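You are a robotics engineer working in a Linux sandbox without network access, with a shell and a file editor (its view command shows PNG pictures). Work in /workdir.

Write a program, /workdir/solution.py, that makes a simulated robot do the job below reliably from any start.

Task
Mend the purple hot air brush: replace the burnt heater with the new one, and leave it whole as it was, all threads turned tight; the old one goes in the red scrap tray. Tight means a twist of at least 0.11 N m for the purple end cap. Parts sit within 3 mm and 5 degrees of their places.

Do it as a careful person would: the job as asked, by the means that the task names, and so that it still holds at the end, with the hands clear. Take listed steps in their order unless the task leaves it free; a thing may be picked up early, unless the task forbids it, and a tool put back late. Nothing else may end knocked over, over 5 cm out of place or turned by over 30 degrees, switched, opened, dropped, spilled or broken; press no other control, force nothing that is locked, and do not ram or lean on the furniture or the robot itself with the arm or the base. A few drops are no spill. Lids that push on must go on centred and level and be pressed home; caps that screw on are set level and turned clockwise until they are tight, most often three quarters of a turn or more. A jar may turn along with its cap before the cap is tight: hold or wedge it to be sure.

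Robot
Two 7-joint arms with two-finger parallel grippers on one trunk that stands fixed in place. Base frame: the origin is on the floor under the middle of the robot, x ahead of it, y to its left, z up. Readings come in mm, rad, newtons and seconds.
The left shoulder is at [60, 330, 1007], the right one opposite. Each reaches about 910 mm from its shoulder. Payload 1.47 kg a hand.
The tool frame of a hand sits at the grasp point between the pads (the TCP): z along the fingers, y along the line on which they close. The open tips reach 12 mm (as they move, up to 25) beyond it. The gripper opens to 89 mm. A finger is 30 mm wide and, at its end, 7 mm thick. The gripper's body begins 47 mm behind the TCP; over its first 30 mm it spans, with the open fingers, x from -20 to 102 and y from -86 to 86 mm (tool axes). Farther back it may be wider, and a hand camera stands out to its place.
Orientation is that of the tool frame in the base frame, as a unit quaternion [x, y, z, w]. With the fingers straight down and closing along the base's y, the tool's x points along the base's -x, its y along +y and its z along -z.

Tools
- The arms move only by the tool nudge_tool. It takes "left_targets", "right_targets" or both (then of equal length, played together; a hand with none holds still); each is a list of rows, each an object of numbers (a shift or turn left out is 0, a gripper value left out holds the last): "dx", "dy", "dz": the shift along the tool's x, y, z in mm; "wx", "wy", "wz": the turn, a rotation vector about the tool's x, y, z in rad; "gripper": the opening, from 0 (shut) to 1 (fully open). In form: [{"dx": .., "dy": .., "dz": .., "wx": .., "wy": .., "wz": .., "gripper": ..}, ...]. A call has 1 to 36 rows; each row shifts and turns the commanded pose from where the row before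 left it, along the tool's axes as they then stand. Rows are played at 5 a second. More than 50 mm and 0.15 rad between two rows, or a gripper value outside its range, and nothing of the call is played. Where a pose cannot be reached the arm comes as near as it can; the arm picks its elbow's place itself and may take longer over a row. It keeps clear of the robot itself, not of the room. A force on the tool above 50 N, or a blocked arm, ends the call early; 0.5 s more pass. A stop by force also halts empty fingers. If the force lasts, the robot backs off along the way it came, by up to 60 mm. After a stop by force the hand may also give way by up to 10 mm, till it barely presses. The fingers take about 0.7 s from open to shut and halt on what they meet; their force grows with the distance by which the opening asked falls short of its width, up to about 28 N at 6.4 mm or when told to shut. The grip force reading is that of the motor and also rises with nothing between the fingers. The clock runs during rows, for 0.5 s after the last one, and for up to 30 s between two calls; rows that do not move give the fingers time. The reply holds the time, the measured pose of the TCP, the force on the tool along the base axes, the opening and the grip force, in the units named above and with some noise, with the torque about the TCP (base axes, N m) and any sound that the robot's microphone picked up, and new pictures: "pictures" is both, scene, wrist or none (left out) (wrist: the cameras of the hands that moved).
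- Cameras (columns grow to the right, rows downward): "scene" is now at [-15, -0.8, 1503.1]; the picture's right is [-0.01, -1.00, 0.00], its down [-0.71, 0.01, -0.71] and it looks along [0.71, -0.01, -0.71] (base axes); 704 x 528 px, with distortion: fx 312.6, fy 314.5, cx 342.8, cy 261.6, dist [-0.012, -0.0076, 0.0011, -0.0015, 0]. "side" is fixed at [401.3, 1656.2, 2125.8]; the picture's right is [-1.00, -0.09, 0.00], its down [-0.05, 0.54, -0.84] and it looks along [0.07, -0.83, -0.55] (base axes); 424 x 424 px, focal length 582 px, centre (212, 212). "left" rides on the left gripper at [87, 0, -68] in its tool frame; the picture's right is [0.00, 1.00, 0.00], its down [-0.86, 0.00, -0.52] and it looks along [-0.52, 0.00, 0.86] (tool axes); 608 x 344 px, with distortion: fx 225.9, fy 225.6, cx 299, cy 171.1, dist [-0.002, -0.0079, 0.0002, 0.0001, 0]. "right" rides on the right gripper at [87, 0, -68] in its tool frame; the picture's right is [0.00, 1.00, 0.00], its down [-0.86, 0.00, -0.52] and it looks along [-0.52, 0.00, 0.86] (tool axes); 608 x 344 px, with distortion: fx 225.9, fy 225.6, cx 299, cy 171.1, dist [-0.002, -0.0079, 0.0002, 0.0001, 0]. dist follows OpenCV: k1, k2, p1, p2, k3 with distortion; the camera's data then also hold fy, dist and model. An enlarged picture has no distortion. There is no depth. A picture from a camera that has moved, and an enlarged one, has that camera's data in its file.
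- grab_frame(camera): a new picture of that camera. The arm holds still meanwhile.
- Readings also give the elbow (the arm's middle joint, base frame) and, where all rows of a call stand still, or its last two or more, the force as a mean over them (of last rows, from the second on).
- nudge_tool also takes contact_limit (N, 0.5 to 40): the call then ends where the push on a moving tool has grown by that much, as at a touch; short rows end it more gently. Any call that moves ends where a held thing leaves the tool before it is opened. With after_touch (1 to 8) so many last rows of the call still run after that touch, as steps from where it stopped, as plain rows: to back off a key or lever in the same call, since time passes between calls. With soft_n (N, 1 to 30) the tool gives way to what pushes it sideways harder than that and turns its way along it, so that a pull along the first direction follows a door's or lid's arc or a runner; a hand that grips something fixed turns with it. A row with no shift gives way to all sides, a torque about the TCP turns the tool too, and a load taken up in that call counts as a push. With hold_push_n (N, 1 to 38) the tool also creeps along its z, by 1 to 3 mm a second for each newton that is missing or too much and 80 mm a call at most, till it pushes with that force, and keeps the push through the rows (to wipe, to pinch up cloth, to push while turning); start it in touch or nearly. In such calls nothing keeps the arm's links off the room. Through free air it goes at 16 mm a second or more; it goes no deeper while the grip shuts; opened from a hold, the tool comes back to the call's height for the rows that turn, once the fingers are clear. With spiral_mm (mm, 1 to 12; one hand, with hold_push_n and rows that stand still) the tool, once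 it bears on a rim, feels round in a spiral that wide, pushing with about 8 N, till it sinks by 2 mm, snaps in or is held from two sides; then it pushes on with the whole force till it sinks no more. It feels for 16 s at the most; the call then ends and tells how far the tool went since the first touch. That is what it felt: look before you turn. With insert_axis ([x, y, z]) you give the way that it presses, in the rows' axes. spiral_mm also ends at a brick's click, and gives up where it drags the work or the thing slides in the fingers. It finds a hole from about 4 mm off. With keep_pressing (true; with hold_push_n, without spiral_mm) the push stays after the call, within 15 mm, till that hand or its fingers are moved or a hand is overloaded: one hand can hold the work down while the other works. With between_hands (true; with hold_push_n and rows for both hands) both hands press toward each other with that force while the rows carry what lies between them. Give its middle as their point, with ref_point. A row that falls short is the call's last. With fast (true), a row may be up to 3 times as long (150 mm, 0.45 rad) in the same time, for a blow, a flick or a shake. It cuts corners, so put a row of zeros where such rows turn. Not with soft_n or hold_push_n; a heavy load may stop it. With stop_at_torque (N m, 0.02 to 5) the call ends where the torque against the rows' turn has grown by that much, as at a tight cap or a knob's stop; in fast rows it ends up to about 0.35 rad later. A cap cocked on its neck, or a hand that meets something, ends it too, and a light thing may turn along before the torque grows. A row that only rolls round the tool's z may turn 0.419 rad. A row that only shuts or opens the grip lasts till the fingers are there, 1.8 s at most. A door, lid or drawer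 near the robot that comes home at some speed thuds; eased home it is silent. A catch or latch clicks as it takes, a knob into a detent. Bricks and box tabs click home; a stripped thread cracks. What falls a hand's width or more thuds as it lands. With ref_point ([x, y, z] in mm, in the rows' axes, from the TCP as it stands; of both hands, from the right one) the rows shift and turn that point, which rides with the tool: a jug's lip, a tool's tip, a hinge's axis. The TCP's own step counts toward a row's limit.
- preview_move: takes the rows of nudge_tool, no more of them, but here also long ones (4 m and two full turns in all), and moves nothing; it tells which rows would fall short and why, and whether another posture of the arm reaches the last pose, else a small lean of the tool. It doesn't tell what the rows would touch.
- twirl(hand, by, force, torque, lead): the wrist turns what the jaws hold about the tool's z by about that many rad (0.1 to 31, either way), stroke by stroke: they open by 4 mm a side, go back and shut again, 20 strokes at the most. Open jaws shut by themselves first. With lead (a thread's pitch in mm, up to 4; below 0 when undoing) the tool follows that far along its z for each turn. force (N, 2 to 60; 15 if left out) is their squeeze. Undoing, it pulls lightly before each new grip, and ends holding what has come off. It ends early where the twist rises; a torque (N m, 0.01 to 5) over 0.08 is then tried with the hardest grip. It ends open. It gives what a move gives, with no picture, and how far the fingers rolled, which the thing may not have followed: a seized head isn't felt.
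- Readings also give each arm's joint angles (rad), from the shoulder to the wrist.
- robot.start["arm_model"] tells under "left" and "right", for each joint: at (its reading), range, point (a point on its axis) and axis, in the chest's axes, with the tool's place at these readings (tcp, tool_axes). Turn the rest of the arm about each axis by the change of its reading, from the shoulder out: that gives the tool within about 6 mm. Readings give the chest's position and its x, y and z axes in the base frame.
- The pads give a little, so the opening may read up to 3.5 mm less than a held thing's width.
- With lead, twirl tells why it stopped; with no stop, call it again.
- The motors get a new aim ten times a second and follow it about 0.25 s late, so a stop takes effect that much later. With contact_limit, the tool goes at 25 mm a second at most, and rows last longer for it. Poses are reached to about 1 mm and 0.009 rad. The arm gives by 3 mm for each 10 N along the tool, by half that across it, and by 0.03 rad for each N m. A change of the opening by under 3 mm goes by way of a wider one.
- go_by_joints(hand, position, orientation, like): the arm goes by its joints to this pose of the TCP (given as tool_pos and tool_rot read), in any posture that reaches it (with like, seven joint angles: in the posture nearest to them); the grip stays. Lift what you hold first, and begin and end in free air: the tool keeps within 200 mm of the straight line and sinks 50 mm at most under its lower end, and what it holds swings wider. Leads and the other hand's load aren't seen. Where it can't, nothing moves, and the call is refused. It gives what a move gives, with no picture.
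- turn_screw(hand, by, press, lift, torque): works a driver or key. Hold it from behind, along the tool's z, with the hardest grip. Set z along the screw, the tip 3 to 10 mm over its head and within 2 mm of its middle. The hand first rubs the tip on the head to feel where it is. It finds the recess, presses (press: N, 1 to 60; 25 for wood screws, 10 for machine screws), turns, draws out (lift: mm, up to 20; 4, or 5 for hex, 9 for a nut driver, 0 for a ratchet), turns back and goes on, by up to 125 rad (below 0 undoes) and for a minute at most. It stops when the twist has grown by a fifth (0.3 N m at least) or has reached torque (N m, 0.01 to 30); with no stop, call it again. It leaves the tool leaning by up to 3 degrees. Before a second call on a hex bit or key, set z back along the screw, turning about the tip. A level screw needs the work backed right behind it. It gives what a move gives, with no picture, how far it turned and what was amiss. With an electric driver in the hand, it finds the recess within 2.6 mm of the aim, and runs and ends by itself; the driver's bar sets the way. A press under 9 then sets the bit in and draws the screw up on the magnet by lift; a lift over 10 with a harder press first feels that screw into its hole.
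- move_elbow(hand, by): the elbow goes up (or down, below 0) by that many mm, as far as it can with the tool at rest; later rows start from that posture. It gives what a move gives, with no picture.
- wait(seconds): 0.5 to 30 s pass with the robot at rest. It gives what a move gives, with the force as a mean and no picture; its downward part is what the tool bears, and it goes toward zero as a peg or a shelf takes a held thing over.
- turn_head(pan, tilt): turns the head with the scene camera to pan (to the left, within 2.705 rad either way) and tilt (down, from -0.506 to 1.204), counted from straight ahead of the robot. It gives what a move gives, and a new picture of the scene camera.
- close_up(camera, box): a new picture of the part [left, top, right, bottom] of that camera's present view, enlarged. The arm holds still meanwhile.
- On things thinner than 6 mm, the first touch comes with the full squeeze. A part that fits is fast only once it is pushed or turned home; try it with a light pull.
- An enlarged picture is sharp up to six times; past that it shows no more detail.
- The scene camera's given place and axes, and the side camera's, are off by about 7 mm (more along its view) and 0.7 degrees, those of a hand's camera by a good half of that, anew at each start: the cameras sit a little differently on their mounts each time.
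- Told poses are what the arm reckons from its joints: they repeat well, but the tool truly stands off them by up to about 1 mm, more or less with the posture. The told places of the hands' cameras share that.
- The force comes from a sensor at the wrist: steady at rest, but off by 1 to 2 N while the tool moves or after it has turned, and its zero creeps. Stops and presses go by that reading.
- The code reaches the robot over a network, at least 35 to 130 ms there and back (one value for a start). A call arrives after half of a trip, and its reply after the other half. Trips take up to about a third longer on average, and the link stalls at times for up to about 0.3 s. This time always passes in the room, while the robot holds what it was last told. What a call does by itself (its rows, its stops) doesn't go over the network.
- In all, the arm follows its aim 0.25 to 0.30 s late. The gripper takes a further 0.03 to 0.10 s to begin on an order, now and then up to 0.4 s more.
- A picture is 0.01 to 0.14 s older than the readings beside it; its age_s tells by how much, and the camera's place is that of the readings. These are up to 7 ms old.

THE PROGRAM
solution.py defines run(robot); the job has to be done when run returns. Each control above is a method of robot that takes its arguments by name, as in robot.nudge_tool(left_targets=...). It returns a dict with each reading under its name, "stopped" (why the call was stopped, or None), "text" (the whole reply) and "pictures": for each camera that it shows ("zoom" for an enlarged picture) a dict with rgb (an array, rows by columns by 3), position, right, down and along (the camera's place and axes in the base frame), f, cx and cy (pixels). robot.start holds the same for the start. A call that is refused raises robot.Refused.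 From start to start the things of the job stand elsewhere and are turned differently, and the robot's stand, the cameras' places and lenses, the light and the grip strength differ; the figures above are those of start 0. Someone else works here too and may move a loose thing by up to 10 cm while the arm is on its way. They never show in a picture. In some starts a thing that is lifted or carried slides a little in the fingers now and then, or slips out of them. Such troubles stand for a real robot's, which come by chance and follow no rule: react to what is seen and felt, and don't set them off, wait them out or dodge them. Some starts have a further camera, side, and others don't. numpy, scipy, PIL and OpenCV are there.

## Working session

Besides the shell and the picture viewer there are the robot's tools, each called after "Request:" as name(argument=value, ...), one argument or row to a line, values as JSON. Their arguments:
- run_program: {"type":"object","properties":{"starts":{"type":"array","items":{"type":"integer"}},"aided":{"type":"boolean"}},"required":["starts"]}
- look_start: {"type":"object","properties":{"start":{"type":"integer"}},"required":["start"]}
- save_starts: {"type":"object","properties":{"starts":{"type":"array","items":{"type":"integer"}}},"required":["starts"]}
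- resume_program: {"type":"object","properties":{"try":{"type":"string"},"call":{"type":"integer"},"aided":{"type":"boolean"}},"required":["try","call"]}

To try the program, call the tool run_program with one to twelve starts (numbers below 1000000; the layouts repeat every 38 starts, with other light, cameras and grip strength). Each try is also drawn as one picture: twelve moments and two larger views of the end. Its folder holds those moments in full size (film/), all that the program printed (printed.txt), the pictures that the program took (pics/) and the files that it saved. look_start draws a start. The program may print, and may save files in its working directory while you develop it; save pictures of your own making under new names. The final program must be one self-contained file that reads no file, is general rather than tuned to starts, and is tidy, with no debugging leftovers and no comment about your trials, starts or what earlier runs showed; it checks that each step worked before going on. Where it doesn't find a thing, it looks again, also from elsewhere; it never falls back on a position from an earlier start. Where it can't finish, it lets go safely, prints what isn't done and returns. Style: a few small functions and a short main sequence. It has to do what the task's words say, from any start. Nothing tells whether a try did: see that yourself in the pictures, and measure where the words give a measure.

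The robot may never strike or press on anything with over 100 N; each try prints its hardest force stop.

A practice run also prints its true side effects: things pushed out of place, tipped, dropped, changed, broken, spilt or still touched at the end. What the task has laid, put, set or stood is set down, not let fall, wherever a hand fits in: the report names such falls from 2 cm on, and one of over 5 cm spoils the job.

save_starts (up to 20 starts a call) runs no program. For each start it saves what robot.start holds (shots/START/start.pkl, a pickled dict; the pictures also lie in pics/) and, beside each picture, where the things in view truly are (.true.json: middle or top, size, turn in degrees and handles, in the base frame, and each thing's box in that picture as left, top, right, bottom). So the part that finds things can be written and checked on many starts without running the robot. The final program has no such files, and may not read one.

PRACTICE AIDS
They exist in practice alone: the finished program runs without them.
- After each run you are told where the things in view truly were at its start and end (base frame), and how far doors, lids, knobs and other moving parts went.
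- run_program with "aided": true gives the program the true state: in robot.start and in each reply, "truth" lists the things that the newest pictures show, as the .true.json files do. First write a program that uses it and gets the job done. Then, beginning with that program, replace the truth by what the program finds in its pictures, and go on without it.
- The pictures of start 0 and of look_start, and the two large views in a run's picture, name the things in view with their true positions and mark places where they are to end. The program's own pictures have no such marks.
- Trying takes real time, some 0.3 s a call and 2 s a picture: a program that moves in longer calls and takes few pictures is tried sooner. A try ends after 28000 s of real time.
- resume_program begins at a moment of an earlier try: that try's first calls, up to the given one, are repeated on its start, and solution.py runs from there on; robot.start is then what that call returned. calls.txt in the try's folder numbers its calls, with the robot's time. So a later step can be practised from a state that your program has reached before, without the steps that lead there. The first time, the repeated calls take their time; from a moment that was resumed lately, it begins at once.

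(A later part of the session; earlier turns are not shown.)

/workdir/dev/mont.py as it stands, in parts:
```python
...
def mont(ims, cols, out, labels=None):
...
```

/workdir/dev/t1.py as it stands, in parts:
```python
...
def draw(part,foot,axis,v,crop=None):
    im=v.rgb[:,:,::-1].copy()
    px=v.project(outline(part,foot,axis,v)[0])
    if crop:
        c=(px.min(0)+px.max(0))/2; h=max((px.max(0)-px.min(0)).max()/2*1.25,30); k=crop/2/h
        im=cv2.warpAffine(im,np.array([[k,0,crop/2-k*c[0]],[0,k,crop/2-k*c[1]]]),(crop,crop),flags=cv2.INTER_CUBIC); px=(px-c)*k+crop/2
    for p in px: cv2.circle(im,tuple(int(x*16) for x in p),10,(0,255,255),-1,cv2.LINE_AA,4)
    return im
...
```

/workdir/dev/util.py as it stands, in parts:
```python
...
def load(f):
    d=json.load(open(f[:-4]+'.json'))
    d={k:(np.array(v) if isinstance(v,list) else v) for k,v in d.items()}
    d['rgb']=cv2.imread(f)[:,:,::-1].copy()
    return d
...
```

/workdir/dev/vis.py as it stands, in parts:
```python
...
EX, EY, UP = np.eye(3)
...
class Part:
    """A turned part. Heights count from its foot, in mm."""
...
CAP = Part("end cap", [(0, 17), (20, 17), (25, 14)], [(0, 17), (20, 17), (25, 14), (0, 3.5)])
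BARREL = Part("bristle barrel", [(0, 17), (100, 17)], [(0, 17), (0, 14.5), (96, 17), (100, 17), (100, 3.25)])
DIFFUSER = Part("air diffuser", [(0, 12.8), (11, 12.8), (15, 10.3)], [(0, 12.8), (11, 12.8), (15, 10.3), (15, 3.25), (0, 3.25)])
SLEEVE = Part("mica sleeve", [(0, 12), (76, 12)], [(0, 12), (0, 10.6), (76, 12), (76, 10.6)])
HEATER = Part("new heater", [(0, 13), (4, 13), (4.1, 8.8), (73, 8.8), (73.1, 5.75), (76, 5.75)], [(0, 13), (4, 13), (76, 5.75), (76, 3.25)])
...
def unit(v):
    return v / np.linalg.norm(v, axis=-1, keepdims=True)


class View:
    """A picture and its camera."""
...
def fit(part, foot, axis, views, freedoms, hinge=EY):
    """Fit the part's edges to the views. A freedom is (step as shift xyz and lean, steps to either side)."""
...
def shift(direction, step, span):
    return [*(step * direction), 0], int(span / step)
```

```bash
cd /workdir && cat dev/vis.py && cat dev/t1.py && cat dev/lg.py dev/mont.py dev/p.sh dev/util.py
```

```text
import itertools
from dataclasses import dataclass, field

import cv2
import numpy as np
from scipy.optimize import least_squares, minimize
from scipy.spatial.transform import Rotation

EX, EY, UP = np.eye(3)


@dataclass(eq=False)
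class Part:
    """A turned part. Heights count from its foot, in mm."""
    name: str
    profile: list       # (height, radius) of its outside
    rims: list          # (height, radius) of the circles that show as edges

    @property
    def length(self):
        return self.profile[-1][0]


CAP = Part("end cap", [(0, 17), (20, 17), (25, 14)], [(0, 17), (20, 17), (25, 14), (0, 3.5)])
BARREL = Part("bristle barrel", [(0, 17), (100, 17)], [(0, 17), (0, 14.5), (96, 17), (100, 17), (100, 3.25)])
DIFFUSER = Part("air diffuser", [(0, 12.8), (11, 12.8), (15, 10.3)], [(0, 12.8), (11, 12.8), (15, 10.3), (15, 3.25), (0, 3.25)])
SLEEVE = Part("mica sleeve", [(0, 12), (76, 12)], [(0, 12), (0, 10.6), (76, 12), (76, 10.6)])
HEATER = Part("new heater", [(0, 13), (4, 13), (4.1, 8.8), (73, 8.8), (73.1, 5.75), (76, 5.75)], [(0, 13), (4, 13), (76, 5.75), (76, 3.25)])
TIP = Part("rod", [(0, 2.5), (8, 2.5)], [(0, 2.5), (7.5, 2.5)])


def unit(v):
    return v / np.linalg.norm(v, axis=-1, keepdims=True)


class View:
    """A picture and its camera."""

    def __init__(self, picture, mount_error=np.zeros(6)):
        told = np.array([picture[k] for k in ("right", "down", "along")])
        self.eye = picture["position"] + mount_error[:3] @ told
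        self.axes = Rotation.from_rotvec(mount_error[3:]).as_matrix() @ told
        self.rgb, self.f = picture["rgb"], picture["f"]
        self.centre = np.array([picture["cx"], picture["cy"]])
        self.hides = lambda points: np.zeros(points.shape[:-1], bool)

    def project(self, points):
        local = (points - self.eye) @ self.axes.T
        return self.centre + self.f * local[..., :2] / np.maximum(local[..., 2:], 1)

    def sample(self, image, points):
        """Values of an image at a two-dimensional array of points."""
        return cv2.remap(image, self.project(points).astype(np.float32), None, cv2.INTER_LINEAR)

    def gradients(self, blur):
        """Products gx gx, gx gy and gy gy of the colour gradients; a step in the picture gives its contrast."""
        image = cv2.GaussianBlur(np.log(self.rgb.astype(np.float32) + 25), None, blur)
        gx, gy = (cv2.Sobel(image, -1, *order) * blur * 0.31 for order in ((1, 0), (0, 1)))
        return np.dstack([(gx * gx).sum(2), (gx * gy).sum(2), (gy * gy).sum(2)]).astype(np.float32)


def outline(part, foot, axis, view):
    """Points on the part's visible edges, and the edges' directions."""
    side = np.cross(axis, view.eye - foot + 1e-3)
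    distance, side = np.linalg.norm(side), unit(side)
    front = np.cross(side, axis)
    points, tangents = [], []
    for height, radius in part.rims:
        angle = np.linspace(0, 2 * np.pi, int(24 + 2 * radius), endpoint=False)[:, None]
        points.append(foot + height * axis + radius * (np.cos(angle) * front + np.sin(angle) * side))
        tangents.append(np.cos(angle) * side - np.sin(angle) * front)
    for (low, radius), (high, upper) in zip(part.profile, part.profile[1:]):
        if radius == upper and distance > 2 * radius:
            heights = np.linspace(low, high, int(4 + (high - low) / 5))[:, None]
            cos = radius / distance
            for sin in np.sqrt(1 - cos ** 2) * np.array([-1, 1]):
                points.append(foot + heights * axis + radius * (cos * front + sin * side))
                tangents.append(np.tile(axis, (len(heights), 1)))
    points, tangents = np.vstack(points), np.vstack(tangents)
    sight = points + np.geomspace(1, 110, 40)[:, None, None] * unit(view.eye - points)
    solid = np.interp((sight - foot) @ axis, *np.transpose(part.profile), left=0, right=0)
    hidden = (np.linalg.norm(np.cross(sight - foot, axis), axis=-1) < solid - 0.2) | view.hides(sight)
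    pixels = view.project(points)
    shown = ~hidden.any(0) & ((pixels > 0) & (pixels < view.rgb.shape[1::-1])).all(1)
    return points[shown], tangents[shown]


def edge_match(part, foot, axis, views, blur, hinge):
    """A function that rates changes (shift xyz, lean in rad) of the part's pose from 0 to 1."""
    terms = []
    top = foot + part.length * axis
    for view in views:
        points, tangents = outline(part, foot, axis, view)
        tx, ty = unit(view.project(points + 0.1 * tangents) - view.project(points)).T
        image = view.gradients(max(0.8, blur * view.f / np.linalg.norm(top - view.eye)))
        terms.append((view, image, points, np.stack([ty * ty, -2 * tx * ty, tx * tx], 1)))

    def rate(changes):
        total = 0
        for view, image, points, across in terms:
            moved = points + changes[:, None, :3] + changes[:, None, 3:] * np.cross(hinge, points - top)
            g = view.sample(image, moved)
            normal = np.abs((g * across).sum(-1))
            edge = np.maximum(0, np.sqrt(normal) - 1.5 * np.sqrt(np.abs(g[..., 0] + g[..., 2] - normal)))
            total = total + (edge / (edge + 0.15)).mean(1)
        return total / len(terms)
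    return rate


def fit(part, foot, axis, views, freedoms, hinge=EY):
    """Fit the part's edges to the views. A freedom is (step as shift xyz and lean, steps to either side)."""
    steps = np.array([step for step, _ in freedoms], float)
    grid = np.array(list(itertools.product(*(range(-n, n + 1) for _, n in freedoms))))
    for blur in (0.5, 0.3, 0.15):
        rate = edge_match(part, foot, axis, views, blur, hinge)
        scores = np.concatenate([rate(chunk @ steps) for chunk in np.array_split(grid, len(grid) // 2000 + 1)])
        start = grid[scores.argmax()]
        simplex = start + np.vstack([np.zeros(len(steps)), 0.5 * np.eye(len(steps))])
        best = minimize(lambda x: -rate(x[None] @ steps)[0], start, method="Nelder-Mead",
                        options=dict(initial_simplex=simplex, xatol=0.02, fatol=1e-4))
        change = best.x @ steps
        top = foot + part.length * axis + change[:3]
        axis = Rotation.from_rotvec(hinge * change[3]).apply(axis)
        foot, grid = top - part.length * axis, np.zeros((1, len(steps)))
    return foot, axis, -best.fun


def shift(direction, step, span):
    return [*(step * direction), 0], int(span / step)
import sys,pickle,glob,time; sys.path.insert(0,'/workdir/dev')
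from vis import *
from mont import mont
np.set_printoptions(precision=2,suppress=True,linewidth=170)
def draw(part,foot,axis,v,crop=None):
    im=v.rgb[:,:,::-1].copy()
    px=v.project(outline(part,foot,axis,v)[0])
    if crop:
        c=(px.min(0)+px.max(0))/2; h=max((px.max(0)-px.min(0)).max()/2*1.25,30); k=crop/2/h
        im=cv2.warpAffine(im,np.array([[k,0,crop/2-k*c[0]],[0,k,crop/2-k*c[1]]]),(crop,crop),flags=cv2.INTER_CUBIC); px=(px-c)*k+crop/2
    for p in px: cv2.circle(im,tuple(int(x*16) for x in p),10,(0,255,255),-1,cv2.LINE_AA,4)
    return im
def calib(pics,cap,ims=None):
    seen=[]
    for p in pics:
        v=View(p); ray=unit(cap-v.eye); s=unit(np.cross(ray,v.axes[1]))
        f,_,sc=fit(CAP,cap,UP,[v],[shift(s,1,12),shift(np.cross(s,ray),1,12),shift(ray,4,12)])
        seen.append(v.axes@(f+15*UP-v.eye))
        if ims is not None: ims.append((draw(CAP,f,UP,v,300),'%.2f'%sc))
    def res(x):
        out=[x[3:6]/4,x[6:]/0.007]
        for p,s in zip(pics,seen):
            v=View(p,x[3:]); e=v.axes@(x[:3]+15*UP-v.eye)-s; r=unit(s)
            out.append((e-0.7*(e@r)*r)/0.3)
        return np.concatenate(out)
    o=least_squares(res,np.r_[cap,np.zeros(6)])
    return o.x,o.fun[6:]*0.3
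if __name__=='__main__':
    ims=[];C={}
    for d in sorted(glob.glob('/workdir/runs/01[36]*')):
        log=pickle.load(open(d+'/log.pkl','rb'))
        cap=np.array([x for x in log[0][1]['truth'] if x['name']=='purple end cap'][0]['centre']); cap[2]=974.3
        t=time.time()
        x,r=calib([r['pictures']['zoom'] for t,r in log if t=='cal'],cap,ims); C[d]=x[3:]
        print(d[-8:],x[:3]-cap,x[3:6],np.degrees(x[6:]),'res %.2f'%np.abs(r).max(),'%.1fs'%(time.time()-t))
    pickle.dump(C,open('/workdir/dev/cal.pkl','wb'))
    ims=ims[8:18]
    mont([i for i,_ in ims],5,'/workdir/dev/m.png',[l for _,l in ims])
import pickle,sys,cv2
sys.path.insert(0,'/workdir/dev')
from mont import mont
if __name__=='__main__':
    log=pickle.load(open(sys.argv[1]+'/log.pkl','rb')); sc=float(sys.argv[3]); keys=sys.argv[4:]
    sel=[(f'{i} {t}',r) for i,(t,r) in enumerate(log) if any(t.startswith(k) or k==str(i) for k in keys)]
    mont([cv2.resize(r['pictures']['zoom']['rgb'][:,:,::-1],None,fx=sc,fy=sc,interpolation=cv2.INTER_AREA) for t,r in sel],int(sys.argv[2]),'/workdir/dev/m.png',[t for t,r in sel])
import sys, cv2, numpy as np
def mont(ims, cols, out, labels=None):
    h=max(i.shape[0] for i in ims); w=max(i.shape[1] for i in ims)
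    rows=(len(ims)+cols-1)//cols
    M=np.zeros((rows*h,cols*w,3),np.uint8)
    for k,i in enumerate(ims):
        if i.ndim==2: i=cv2.cvtColor(i,cv2.COLOR_GRAY2BGR)
        i=i.copy()
        if labels: cv2.putText(i,str(labels[k]),(3,14),cv2.FONT_HERSHEY_SIMPLEX,0.5,(0,255,255),1)
        M[k//cols*h:k//cols*h+i.shape[0],k%cols*w:k%cols*w+i.shape[1]]=i
    cv2.imwrite(out,M)
if __name__=='__main__':
    cols=int(sys.argv[1]); sc=float(sys.argv[2])
    fs=sys.argv[3:]
    mont([cv2.resize(cv2.imread(f),None,fx=sc,fy=sc,interpolation=cv2.INTER_AREA if sc<1 else cv2.INTER_CUBIC) for f in fs],cols,'/workdir/dev/m.png',[f.split('/')[-1][:-4] for f in fs])
#!/bin/bash
d=${1:-$(ls -d /workdir/runs/* | tail -1)}
cat $d/printed.txt | sed -E "s/aerr \[[^]]*\]//; s/err \[[^]]*\]//; s/q \[[^]]*\]( None)?/ /; s/ \[\]$//; s/\['stopped in row[^']*'\]//; s/: the force on the tool changed.*//; s/; the commanded pose is now the measured one//; s/\[[0-9]+\.0, [0-9]+\.0, (100|76|25|15|220)\.0\]//; s/\.0\b//g; s/ +/ /g" | cut -c1-330
import json, cv2, numpy as np, glob
np.set_printoptions(precision=2, suppress=True, linewidth=160)
def load(f):
    d=json.load(open(f[:-4]+'.json'))
    d={k:(np.array(v) if isinstance(v,list) else v) for k,v in d.items()}
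    d['rgb']=cv2.imread(f)[:,:,::-1].copy()
    return d
def ray(p,u,v): return p['along']+p['right']*(u-p['cx'])/p['f']+p['down']*(v-p['cy'])/p.get('fy',p['f'])
def onz(p,u,v,z):
    r=ray(p,u,v); return p['position']+r*(z-p['position'][2])/r[2]
```

View /workdir/start0/pics/000_scene.png

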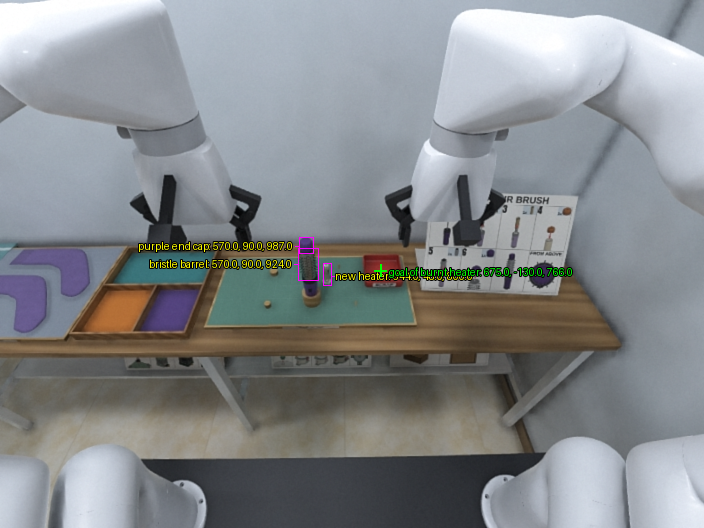

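```bash
cd /workdir && ls runs/016_start0 runs/016_start0/film && python3 dev/lg.py runs/016_start0 5 0.55 '' && python3 -c "
import pickle
log=pickle.load(open('runs/016_start0/log.pkl','rb'))
print([ (i,t) for i,(t,r) in enumerate(log)])
r=log[0][1]; print(r.keys()); print(r['text'][:600]); print({k:(v if k!='rgb' else v.shape) for k,v in r['pictures']['zoom'].items()})
for t in r['truth']: print(t)
s=pickle.load(open('shots/0/start.pkl','rb')); print(s.keys()); 
for c in s['pictures']: print(c,{k:(v if k!='rgb' else v.shape) for k,v in s['pictures'][c].items()})
print(s['arm_model'])
"
```

```text
runs/016_start0:
calls.txt
film
film.png
log.pkl
pics
printed.txt
solution.py

runs/016_start0/film:
00_0s.png
01_20s.png
02_37s.png
03_54s.png
04_73s.png
05_91s.png
06_117s.png
07_139s.png
08_164s.png
09_198s.png
10_237s.png
11_272s.png
[(0, 'scene'), (1, 'cal'), (2, 'cal'), (3, 'cal'), (4, 'cal'), (5, 'over'), (6, 'capheld'), (7, 'held'), (8, 'parked'), (9, 'over'), (10, 'above bristle barrel'), (11, 'scene'), (12, 'gripped bristle barrel'), (13, 'lifted bristle barrel'), (14, 'held'), (15, 'parked'), (16, 'above air diffuser'), (17, 'scene'), (18, 'gripped air diffuser'), (19, 'lifted air diffuser'), (20, 'held'), (21, 'parked'), (22, 'above mica sleeve'), (23, 'scene'), (24, 'gripped mica sleeve'), (25, 'lifted mica sleeve'), (26, 'held'), (27, 'parked'), (28, 'above burnt heater'), (29, 'scene'), (30, 'gripped burnt heater'), (31, 'lifted burnt heater'), (32, 'held'), (33, 'parked'), (34, 'rod'), (35, 'over'), (36, 'before new heater'), (37, 'gripped new heater'), (38, 'over rod new heater'), (39, 'seated new heater'), (40, 'before mica sleeve'), (41, 'gripped mica sleeve'), (42, 'over rod mica sleeve'), (43, 'seated mica sleeve'), (44, 'before air diffuser'), (45, 'gripped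 air diffuser'), (46, 'over rod air diffuser'), (47, 'seated air diffuser'), (48, 'before bristle barrel'), (49, 'gripped bristle barrel'), (50, 'over rod bristle barrel'), (51, 'seated bristle barrel'), (52, 'before purple end cap'), (53, 'gripped purple end cap'), (54, 'over rod purple end cap')]
dict_keys(['stopped', 'text', '2.19 times; it has an f, cx and cy of its own', 'truth', 'pictures'])
2.19 times; it has an f, cx and cy of its own
{'position': array([-1.5000e+01, -8.0000e-01,  1.5031e+03]), 'right': array([-0.0099, -1.    ,  0.    ]), 'down': array([-0.7082,  0.007 , -0.7059]), 'along': array([ 0.7059, -0.007 , -0.7083]), 'f': 683.4, 'cx': 423.7, 'cy': 218.0, 'age_s': 0.122, 'rgb': (525, 704, 3)}
{'name': 'bristle barrel', 'centre': [570.0, 90.0, 924.0], 'size': [47.0, 47.0, 100.0], 'yaw': -90.0, 'tilt': 0, 'foot_top_z': [874.0, 974.0]}
{'name': 'new heater', 'centre': [644.0, 48.0, 800.0], 'size': [27.0, 26.0, 76.0], 'yaw': 112.0, 'tilt': 0, 'foot_top_z': [762.0, 838.0]}
{'name': 'purple end cap', 'centre': [570.0, 90.0, 987.0], 'size': [34.0, 34.0, 25.0], 'yaw': -90.0, 'tilt': 0, 'foot_top_z': [974.0, 999.0]}
{'name': 'scrap', 'top': [675.0, -130.0, 766.0], 'size': [114.0, 114.0], 'yaw': -90.0}
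dict_keys(['stopped', 'text', 'time_s', 'left_tool_pos', 'left_tool_rot', 'left_contact_force', 'left_torque', 'left_gripper_width', 'left_grasp_force', 'left_joint angles', 'left_elbow', 'right_tool_pos', 'right_tool_rot', 'right_contact_force', 'right_torque', 'right_gripper_width', 'right_grasp_force', 'right_joint angles', 'right_elbow', 'chest position', 'chest axes', 'head pan, tilt', 'pictures', 'arm_model'])
scene {'position': array([-1.5000e+01, -8.0000e-01,  1.5031e+03]), 'right': array([-0.0101, -0.9999,  0.    ]), 'down': array([-0.7082,  0.0072, -0.706 ]), 'along': array([ 0.7059, -0.0071, -0.7083]), 'f': 312.6, 'cx': 342.8, 'cy': 261.6, 'fy': 314.5, 'dist': array([-0.012 , -0.0076,  0.0011, -0.0015,  0.    ]), 'model': 'radial', 'age_s': 0.119, 'rgb': (528, 704, 3)}
right {'position': array([ 275.9, -147.9, 1256. ]), 'right': array([3.e-04, 1.e+00, 1.e-04]), 'down': array([ 8.56e-01, -3.00e-04,  5.17e-01]), 'along': array([ 0.517 , -0.    , -0.8559]), 'f': 225.9, 'cx': 299.0, 'cy': 171.1, 'fy': 225.6, 'dist': array([-0.002 , -0.0079,  0.0002,  0.0001,  0.    ]), 'model': 'radial', 'age_s': 0.129, 'rgb': (344, 608, 3)}
left {'position': array([ 253. ,  194.9, 1272. ]), 'right': array([-1.e-04,  1.e+00, -4.e-04]), 'down': array([8.56e-01, 3.00e-04, 5.17e-01]), 'along': array([ 5.17e-01, -3.00e-04, -8.56e-01]), 'f': 225.9, 'cx': 299.0, 'cy': 171.1, 'fy': 225.6, 'dist': array([-0.002 , -0.0079,  0.0002,  0.0001,  0.    ]), 'model': 'radial', 'age_s': 0.115, 'rgb': (344, 608, 3)}
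side {'position': array([ 401.3, 1656.2, 2125.8]), 'right': array([-0.9963, -0.0858,  0.    ]), 'down': array([-0.0468,  0.544 , -0.8378]), 'along': array([ 0.0719, -0.8347, -0.546 ]), 'f': 582.5, 'cx': 212.0, 'cy': 212.0, 'age_s': 0.122, 'rgb': (424, 424, 3)}
{'left': {'at': [1.16448, -0.5229, -0.43738, 1.7654, -0.22131, 1.85022, -2.42356], 'range': [[-3.05433, 3.05433], [-2.02458, 2.05949], [-3.05433, 3.05433], [-0.05236, 3.15905], [-3.05433, 3.05433], [-1.65806, 3.10669], [-3.05433, 3.05433]], 'point': [[60.0, 330.0, 0.0], [60.0, 330.0, 0.0], [2.2, 464.4, 253.8], [38.9, 435.4, 277.6], [282.4, 245.5, 444.9], [282.4, 245.5, 444.9], [339.6, 195.5, 348.0]], 'axis': [[0.0, 0.0, -1.0], [0.9186, 0.3952, 0.0], [0.1974, -0.4588, -0.8664], [0.6872, 0.695, -0.2115], [-0.7241, 0.6318, -0.2764], [0.6576, 0.7534, -0.0006], [-0.0001, 0.0009, 1.0]], 'slides': [False, False, False, False, False, False, False], 'tcp': [339.7, 195.3, 198.2], 'tool_axes': [[-1.0, -0.0004, -0.0001], [-0.0004, 1.0, -0.0009], [0.0001, -0.0009, -1.0]]}, 'right': {'at': [1.11422, -0.37996, -0.4105, 1.73556, -0.15149, 1.7551, -2.43927], 'range': [[-3.05433, 3.05433], [-2.02458, 2.05949], [-3.05433, 3.05433], [-0.05236, 3.15905], [-3.05433, 3.05433], [-1.65806, 3.10669], [-3.05433, 3.05433]], 'point': [[60.0, -330.0, 0.0], [60.0, -330.0, 0.0], [12.1, -427.5, 272.1], [50.6, -396.6, 290.0], [304.5, -197.1, 428.0], [304.5, -197.1, 428.0], [362.5, -148.1, 331.0]], 'axis': [[0.0, 0.0, 1.0], [-0.8975, 0.4409, 0.0], [-0.1635, -0.3329, 0.9287], [-0.6596, 0.7369, 0.148], [0.7505, 0.635, 0.1831], [-0.6459, 0.7635, -0.0004], [0.0001, -0.0004, -1.0]], 'slides': [False, False, False, False, False, False, False], 'tcp': [362.5, -148.1, 181.2], 'tool_axes': [[-1.0, 0.0002, -0.0001], [0.0002, 1.0, -0.0004], [0.0001, -0.0004, -1.0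]]}}
```

View /workdir/dev/m.png

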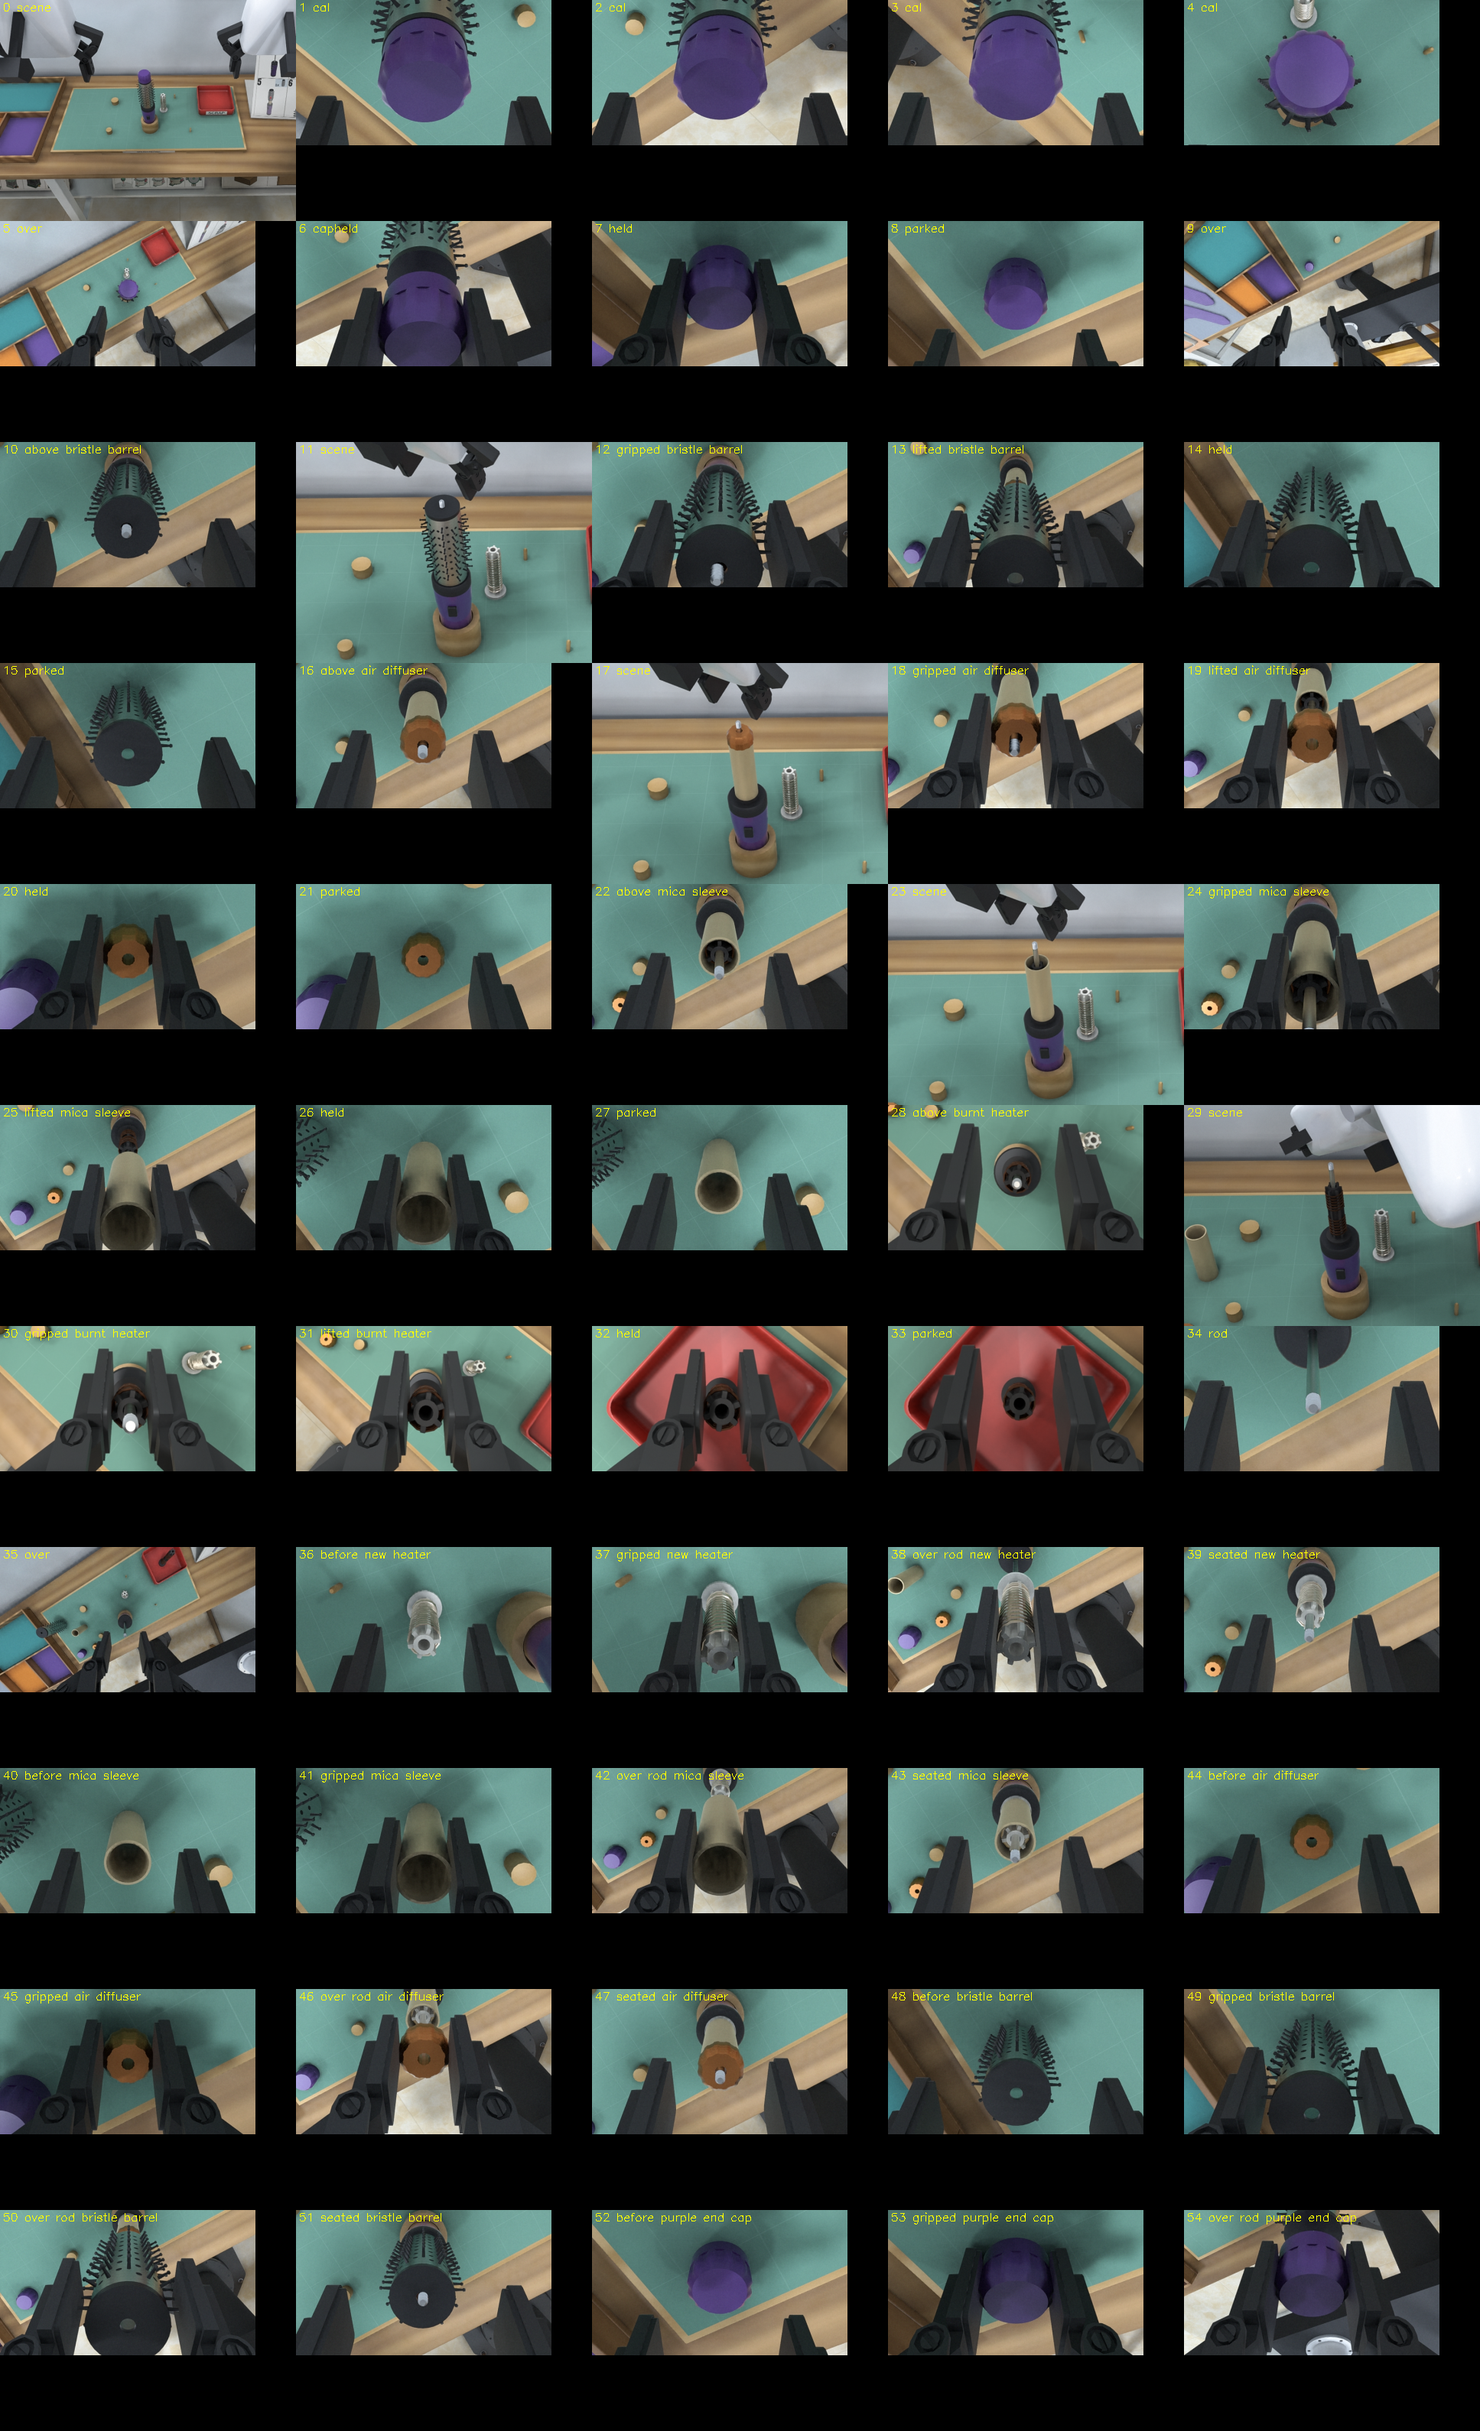

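```bash
cd /workdir && python3 - <<'E'
import json,glob,numpy as np,pickle
for s in range(20):
    T={}
    for f in glob.glob(f'shots/{s}/pics/*.true.json'):
        d=json.load(open(f)); d=d if isinstance(d,list) else d.get('things',d)
        for t in d: T[t['name']]=t
    b=np.array(T['purple end cap']['centre'])[:2]
    h=T.get('new heater'); tr=T.get('scrap')
    st=pickle.load(open(f'shots/{s}/start.pkl','rb'))
    print(s,b,'dL %d'%np.hypot(*(b-[60,330])),'heater',None if h is None else (np.array(h['centre'])-[*b,0],h['tilt']),'tray',None if tr is None else np.array(tr['top'])[:2]-b, np.round(st['left_tool_pos']),np.round(st['right_tool_pos']),st['head pan, tilt'],st['chest position'])
E
```

```text
0 [570.  90.] dL 563 heater (array([ 74., -42., 800.]), 0) tray [ 105. -220.] [ 340.  195. 1205.] [ 362. -148. 1188.] [-0.01, 0.787] [0.0, 0.2, 1007.1]
1 [620. 140.] dL 591 heater (array([ -63., -129.,  800.]), 0) tray [ 105. -220.] [ 319.  227. 1238.] [ 380.  -92. 1190.] [0.134, 0.799] [-0.2, -0.1, 1006.9]
2 [620.  90.] dL 609 heater (array([-50., -82., 800.]), 0) tray [  51. -188.] [ 351.  174. 1253.] [ 308.  -90. 1254.] [-0.087, 0.827] [0.0, -0.1, 1006.9]
3 [620.  40.] dL 630 heater (array([-16., -72., 800.]), 0) tray [ 105. -220.] [ 361.  152. 1207.] [ 362. -150. 1168.] [-0.185, 0.82] [-0.0, 0.3, 1007.1]
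4 [620. 140.] dL 591 heater (array([ -32., -176.,  800.]), 0) tray [ 105. -220.] [ 332.  207. 1245.] [ 316.  -53. 1251.] [0.154, 0.792] [0.1, 0.0, 1007.0]
5 [570. 140.] dL 544 heater (array([ 49.,  69., 800.]), 0) tray [  32. -182.] [ 323.  220. 1244.] [ 380.  -92. 1228.] [-0.03, 0.838] [-0.0, -0.1, 1007.1]
6 [570.  40.] dL 586 heater (array([ 25., -69., 800.]), 0) tray [  10. -224.] [ 371.  125. 1230.] [ 349. -177. 1220.] [-0.208, 0.836] [-0.1, -0.0, 1007.1]
7 [570.  90.] dL 563 heater (array([-75.,  56., 800.]), 0) tray [  54. -191.] [ 341.  193. 1153.] [ 381.  -91. 1208.] [-0.021, 0.836] [-0.1, -0.1, 1007.1]
8 [570.  40.] dL 586 heater (array([ 50., -31., 800.]), 0) tray [ 105. -220.] [ 346.  184. 1214.] [ 365. -142. 1188.] [-0.141, 0.798] [-0.1, 0.0, 1007.0]
9 [570. 140.] dL 544 heater (array([   9., -215.,  800.]), 0) tray [ 105. -220.] [ 324.  220. 1242.] [ 374. -114. 1159.] [-0.059, 0.745] [0.0, -0.0, 1006.9]
10 [520.  90.] dL 518 heater (array([-157.,  -98.,  759.]), 96) tray [ 105. -220.] [ 352.  173. 1196.] [ 374. -115. 1202.] [0.033, 0.932] [-0.1, -0.1, 1007.1]
11 [670. 190.] dL 625 heater (array([ -3.,  68., 800.]), 0) tray [ 105. -220.] [ 309.  240. 1209.] [ 458.  -68. 1160.] [0.091, 0.74] [-0.2, -0.0, 1007.1]
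12 [620. 190.] dL 577 heater (array([ -74., -191.,  800.]), 0) tray [  45. -180.] [ 328.  214. 1237.] [ 389.  -46. 1202.] [0.044, 0.812] [-0.0, -0.1, 1007.1]
13 [670.  90.] dL 655 heater (array([ 47., -53., 800.]), 0) tray [  17. -215.] [ 336.  200. 1187.] [ 380.  -95. 1228.] [-0.129, 0.782] [-0.1, -0.3, 1006.8]
14 [520.  40.] dL 543 heater (array([ -5., -75., 800.]), 0) tray [ 105. -220.] [ 353.  168. 1210.] [ 366. -140. 1246.] [-0.147, 0.859] [0.1, 0.0, 1006.9]
15 [670. 140.] dL 638 heater (array([-73., -33., 800.]), 0) tray [  56. -194.] [ 348.  181. 1163.] [ 385.  -72. 1194.] [-0.012, 0.778] [0.1, -0.0, 1006.9]
16 [520.  90.] dL 518 heater (array([ 24.,  67., 800.]), 0) tray [  81. -125.] [ 328.  213. 1246.] [ 372. -121. 1193.] [0.108, 0.852] [-0.1, 0.1, 1006.9]
17 [620. 140.] dL 591 heater (array([ 56.,   3., 800.]), 0) tray [   3. -201.] [ 312.  236. 1197.] [ 318.  -43. 1179.] [0.016, 0.78] [0.0, -0.1, 1007.3]
18 [570.  90.] dL 563 heater (array([ 19., -68., 800.]), 0) tray [ 105. -220.] [ 338.  197. 1152.] [ 364. -142. 1238.] [-0.052, 0.801] [-0.0, -0.0, 1006.9]
19 [620. 140.] dL 591 heater (array([ 60., -61., 800.]), 0) tray [ 105. -220.] [ 392.  245. 1230.] [ 380.  -92. 1208.] [0.115, 0.775] [-0.0, 0.1, 1007.2]
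```

```bash
cd /workdir && cat > dev/t2.py <<'E'
import sys; sys.path.insert(0,'/workdir/dev')
from t1 import *
C=pickle.load(open('/workdir/dev/cal.pkl','rb'))
P={'purple end cap':CAP,'bristle barrel':BARREL,'air diffuser':DIFFUSER,'mica sleeve':SLEEVE,'new heater':HEATER}
ims=[];R={}
for d in sorted(C):
    log=pickle.load(open(d+'/log.pkl','rb'))
    for t,r in log:
        if t.startswith('before '):
            n=t[7:]; tr=[x for x in r['truth'] if x['name']==n][0]; c=np.array(tr['centre']); c[2]=762
            v=View(r['pictures']['zoom'],C[d]); t0=time.time()
            f,a,s=fit(P[n],c+[5,-4,0],UP,[v],[shift(EX,1,12),shift(EY,1,12)])
            ray=unit(f+P[n].length*UP-v.eye)
            f2,a,s2=fit(P[n],f,UP,[v],[shift(EX,.5,1),shift(EY,.5,1),shift(ray,2,8)])
            R.setdefault(n,[]).append([*(f-c)[:2],s,f2[2]-762,s2,time.time()-t0])
            if d.endswith(('start0','start9')): ims.append(draw(P[n],f,UP,v,380))
for n in R: a=np.array(R[n]); print(n,len(a),'mean',a.mean(0),'sd',a.std(0),'min',a.min(0),'max',a.max(0))
mont(ims,5,'/workdir/dev/m.png')
E
python3 dev/t2.py
```

```text
new heater 13 mean [0.45 0.   0.56 1.59 0.57 0.12] sd [0.43 0.58 0.02 0.82 0.02 0.01] min [-0.31 -0.6   0.52  0.24  0.53  0.11] max [1.06 1.46 0.59 3.02 0.61 0.14]
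mica sleeve 13 mean [ 0.68 -0.25  0.49  4.16  0.62  0.12] sd [0.5  0.91 0.02 0.39 0.02 0.01] min [-0.37 -1.64  0.48  3.53  0.59  0.11] max [1.32 1.51 0.54 4.78 0.66 0.13]
air diffuser 13 mean [ 0.53 -0.41  0.53 -0.2   0.53  0.11] sd [0.28 0.76 0.01 0.51 0.01 0.01] min [-0.1  -1.96  0.51 -0.87  0.51  0.1 ] max [1.05 0.87 0.55 0.74 0.55 0.13]
bristle barrel 13 mean [ 0.97 -0.62  0.29  3.32  0.39  0.12] sd [0.41 0.84 0.02 0.41 0.02 0.01] min [ 0.33 -2.14  0.27  2.34  0.36  0.12] max [1.99 0.64 0.33 4.06 0.42 0.14]
purple end cap 13 mean [ 0.6  -0.18  0.41 -1.56  0.44  0.11] sd [0.43 0.74 0.02 0.34 0.01 0.01] min [-0.01 -1.34  0.37 -2.38  0.42  0.1 ] max [ 1.48  1.07  0.44 -0.96  0.47  0.13]
```

View /workdir/dev/m.png

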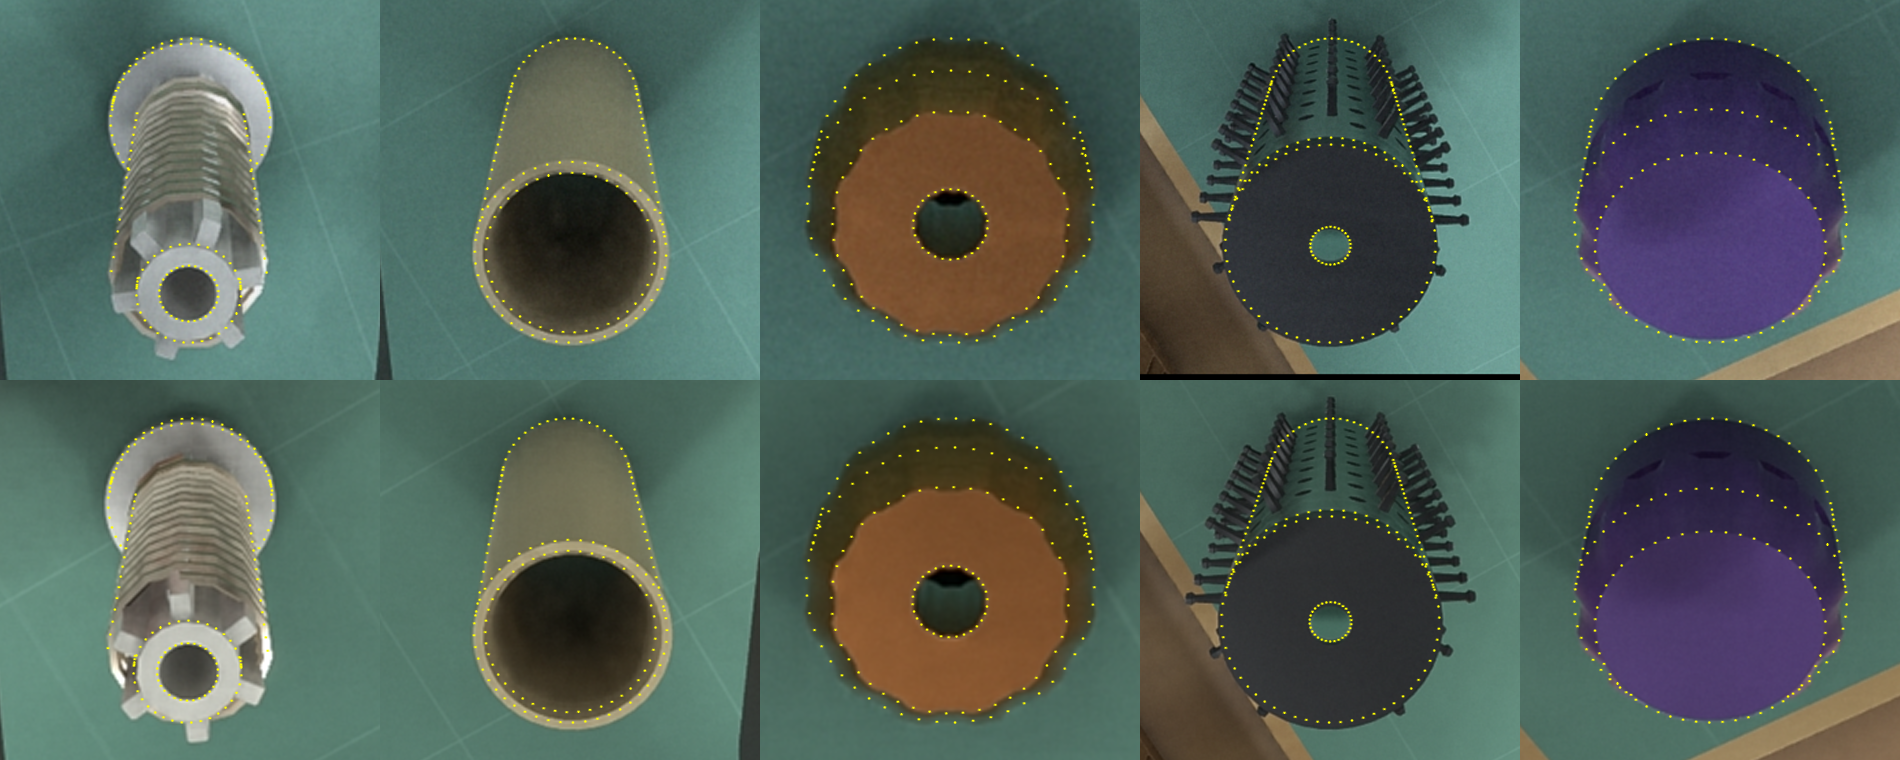

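```bash
cd /workdir && cat > dev/t3.py <<'E'
import sys; sys.path.insert(0,'/workdir/dev')
from t1 import *
import vis,functools
View.gradients=functools.lru_cache(64)(View.gradients)
_g=View.gradients
View.gradients=lambda s,b:_g(s,round(b,1))
C=pickle.load(open('/workdir/dev/cal.pkl','rb'))
M={'purple end cap':(lambda p:Part('',[(0,p[0]),(p[1],p[0]),(25,p[2])],[(0,p[0]),(25,p[2])]),[17,19,14]),
'bristle barrel':(lambda p:Part('',[(0,p[0]),(100,p[0])],[(100,p[0]),(100,p[1])]),[17.5,3.3]),
'air diffuser':(lambda p:Part('',[(0,p[0]),(p[3],p[0]),(15,p[1])],[(0,p[0]),(p[3],p[0]),(15,p[1]),(15,p[2])]),[12.8,10.3,3.25,11]),
'mica sleeve':(lambda p:Part('',[(0,p[0]),(76,p[0])],[(0,p[0]),(76,p[0]),(76,p[1])]),[12.3,10.9]),
'new heater':(lambda p:Part('',[(0,p[0]),(4,p[0]),(4.1,p[3]),(66,p[3]),(66.1,p[1]),(76,p[1]+1e-3)],[(0,p[0]),(4,p[0]),(76,p[1]),(76,p[2])]),[13,5.9,3.3,9])}
Vs={}
for d in sorted(C):
    for t,r in pickle.load(open(d+'/log.pkl','rb')):
        if t.startswith('before '):
            n=t[7:]; c=np.array([x for x in r['truth'] if x['name']==n][0]['centre']); c[2]=762
            Vs.setdefault(n,[]).append([View(r['pictures']['zoom'],C[d]),c])
for n,(mk,p) in M.items():
    p=np.array(p,float); vs=Vs[n][:10]
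    for e in vs: e[1]=fit(mk(p),e[1],UP,[e[0]],[shift(EX,1,4),shift(EY,1,4)])[0]
    def sc(p): return np.mean([fit(mk(p),c,UP,[v],[shift(EX,.3,.3),shift(EY,.3,.3)])[2] for v,c in vs])
    for it in range(2):
      for i in range(len(p)):
        st=(0.15 if it==0 else 0.07)*(6 if (n,i) in(('purple end cap',1),('air diffuser',3)) else 1)
        ds=np.arange(-2,3)*st; ss=[sc(p+np.eye(len(p))[i]*x) for x in ds]; p[i]+=ds[np.argmax(ss)]
    print(n,p,max(ss))
E
time python3 dev/t3.py
```

```text
purple end cap [16.71 17.26 13.78] 0.5440868363624174
bristle barrel [17.49  3.15] 0.4231916480459296
air diffuser [12.94 10.22  3.1   8.78] 0.555474292251781
mica sleeve [12.38 10.97] 0.6300477370832253
new heater [13.3   5.46  3.08  9.22] 0.6391001210359665
real	0m18.928s
user	0m18.442s
sys	0m0.343s
```

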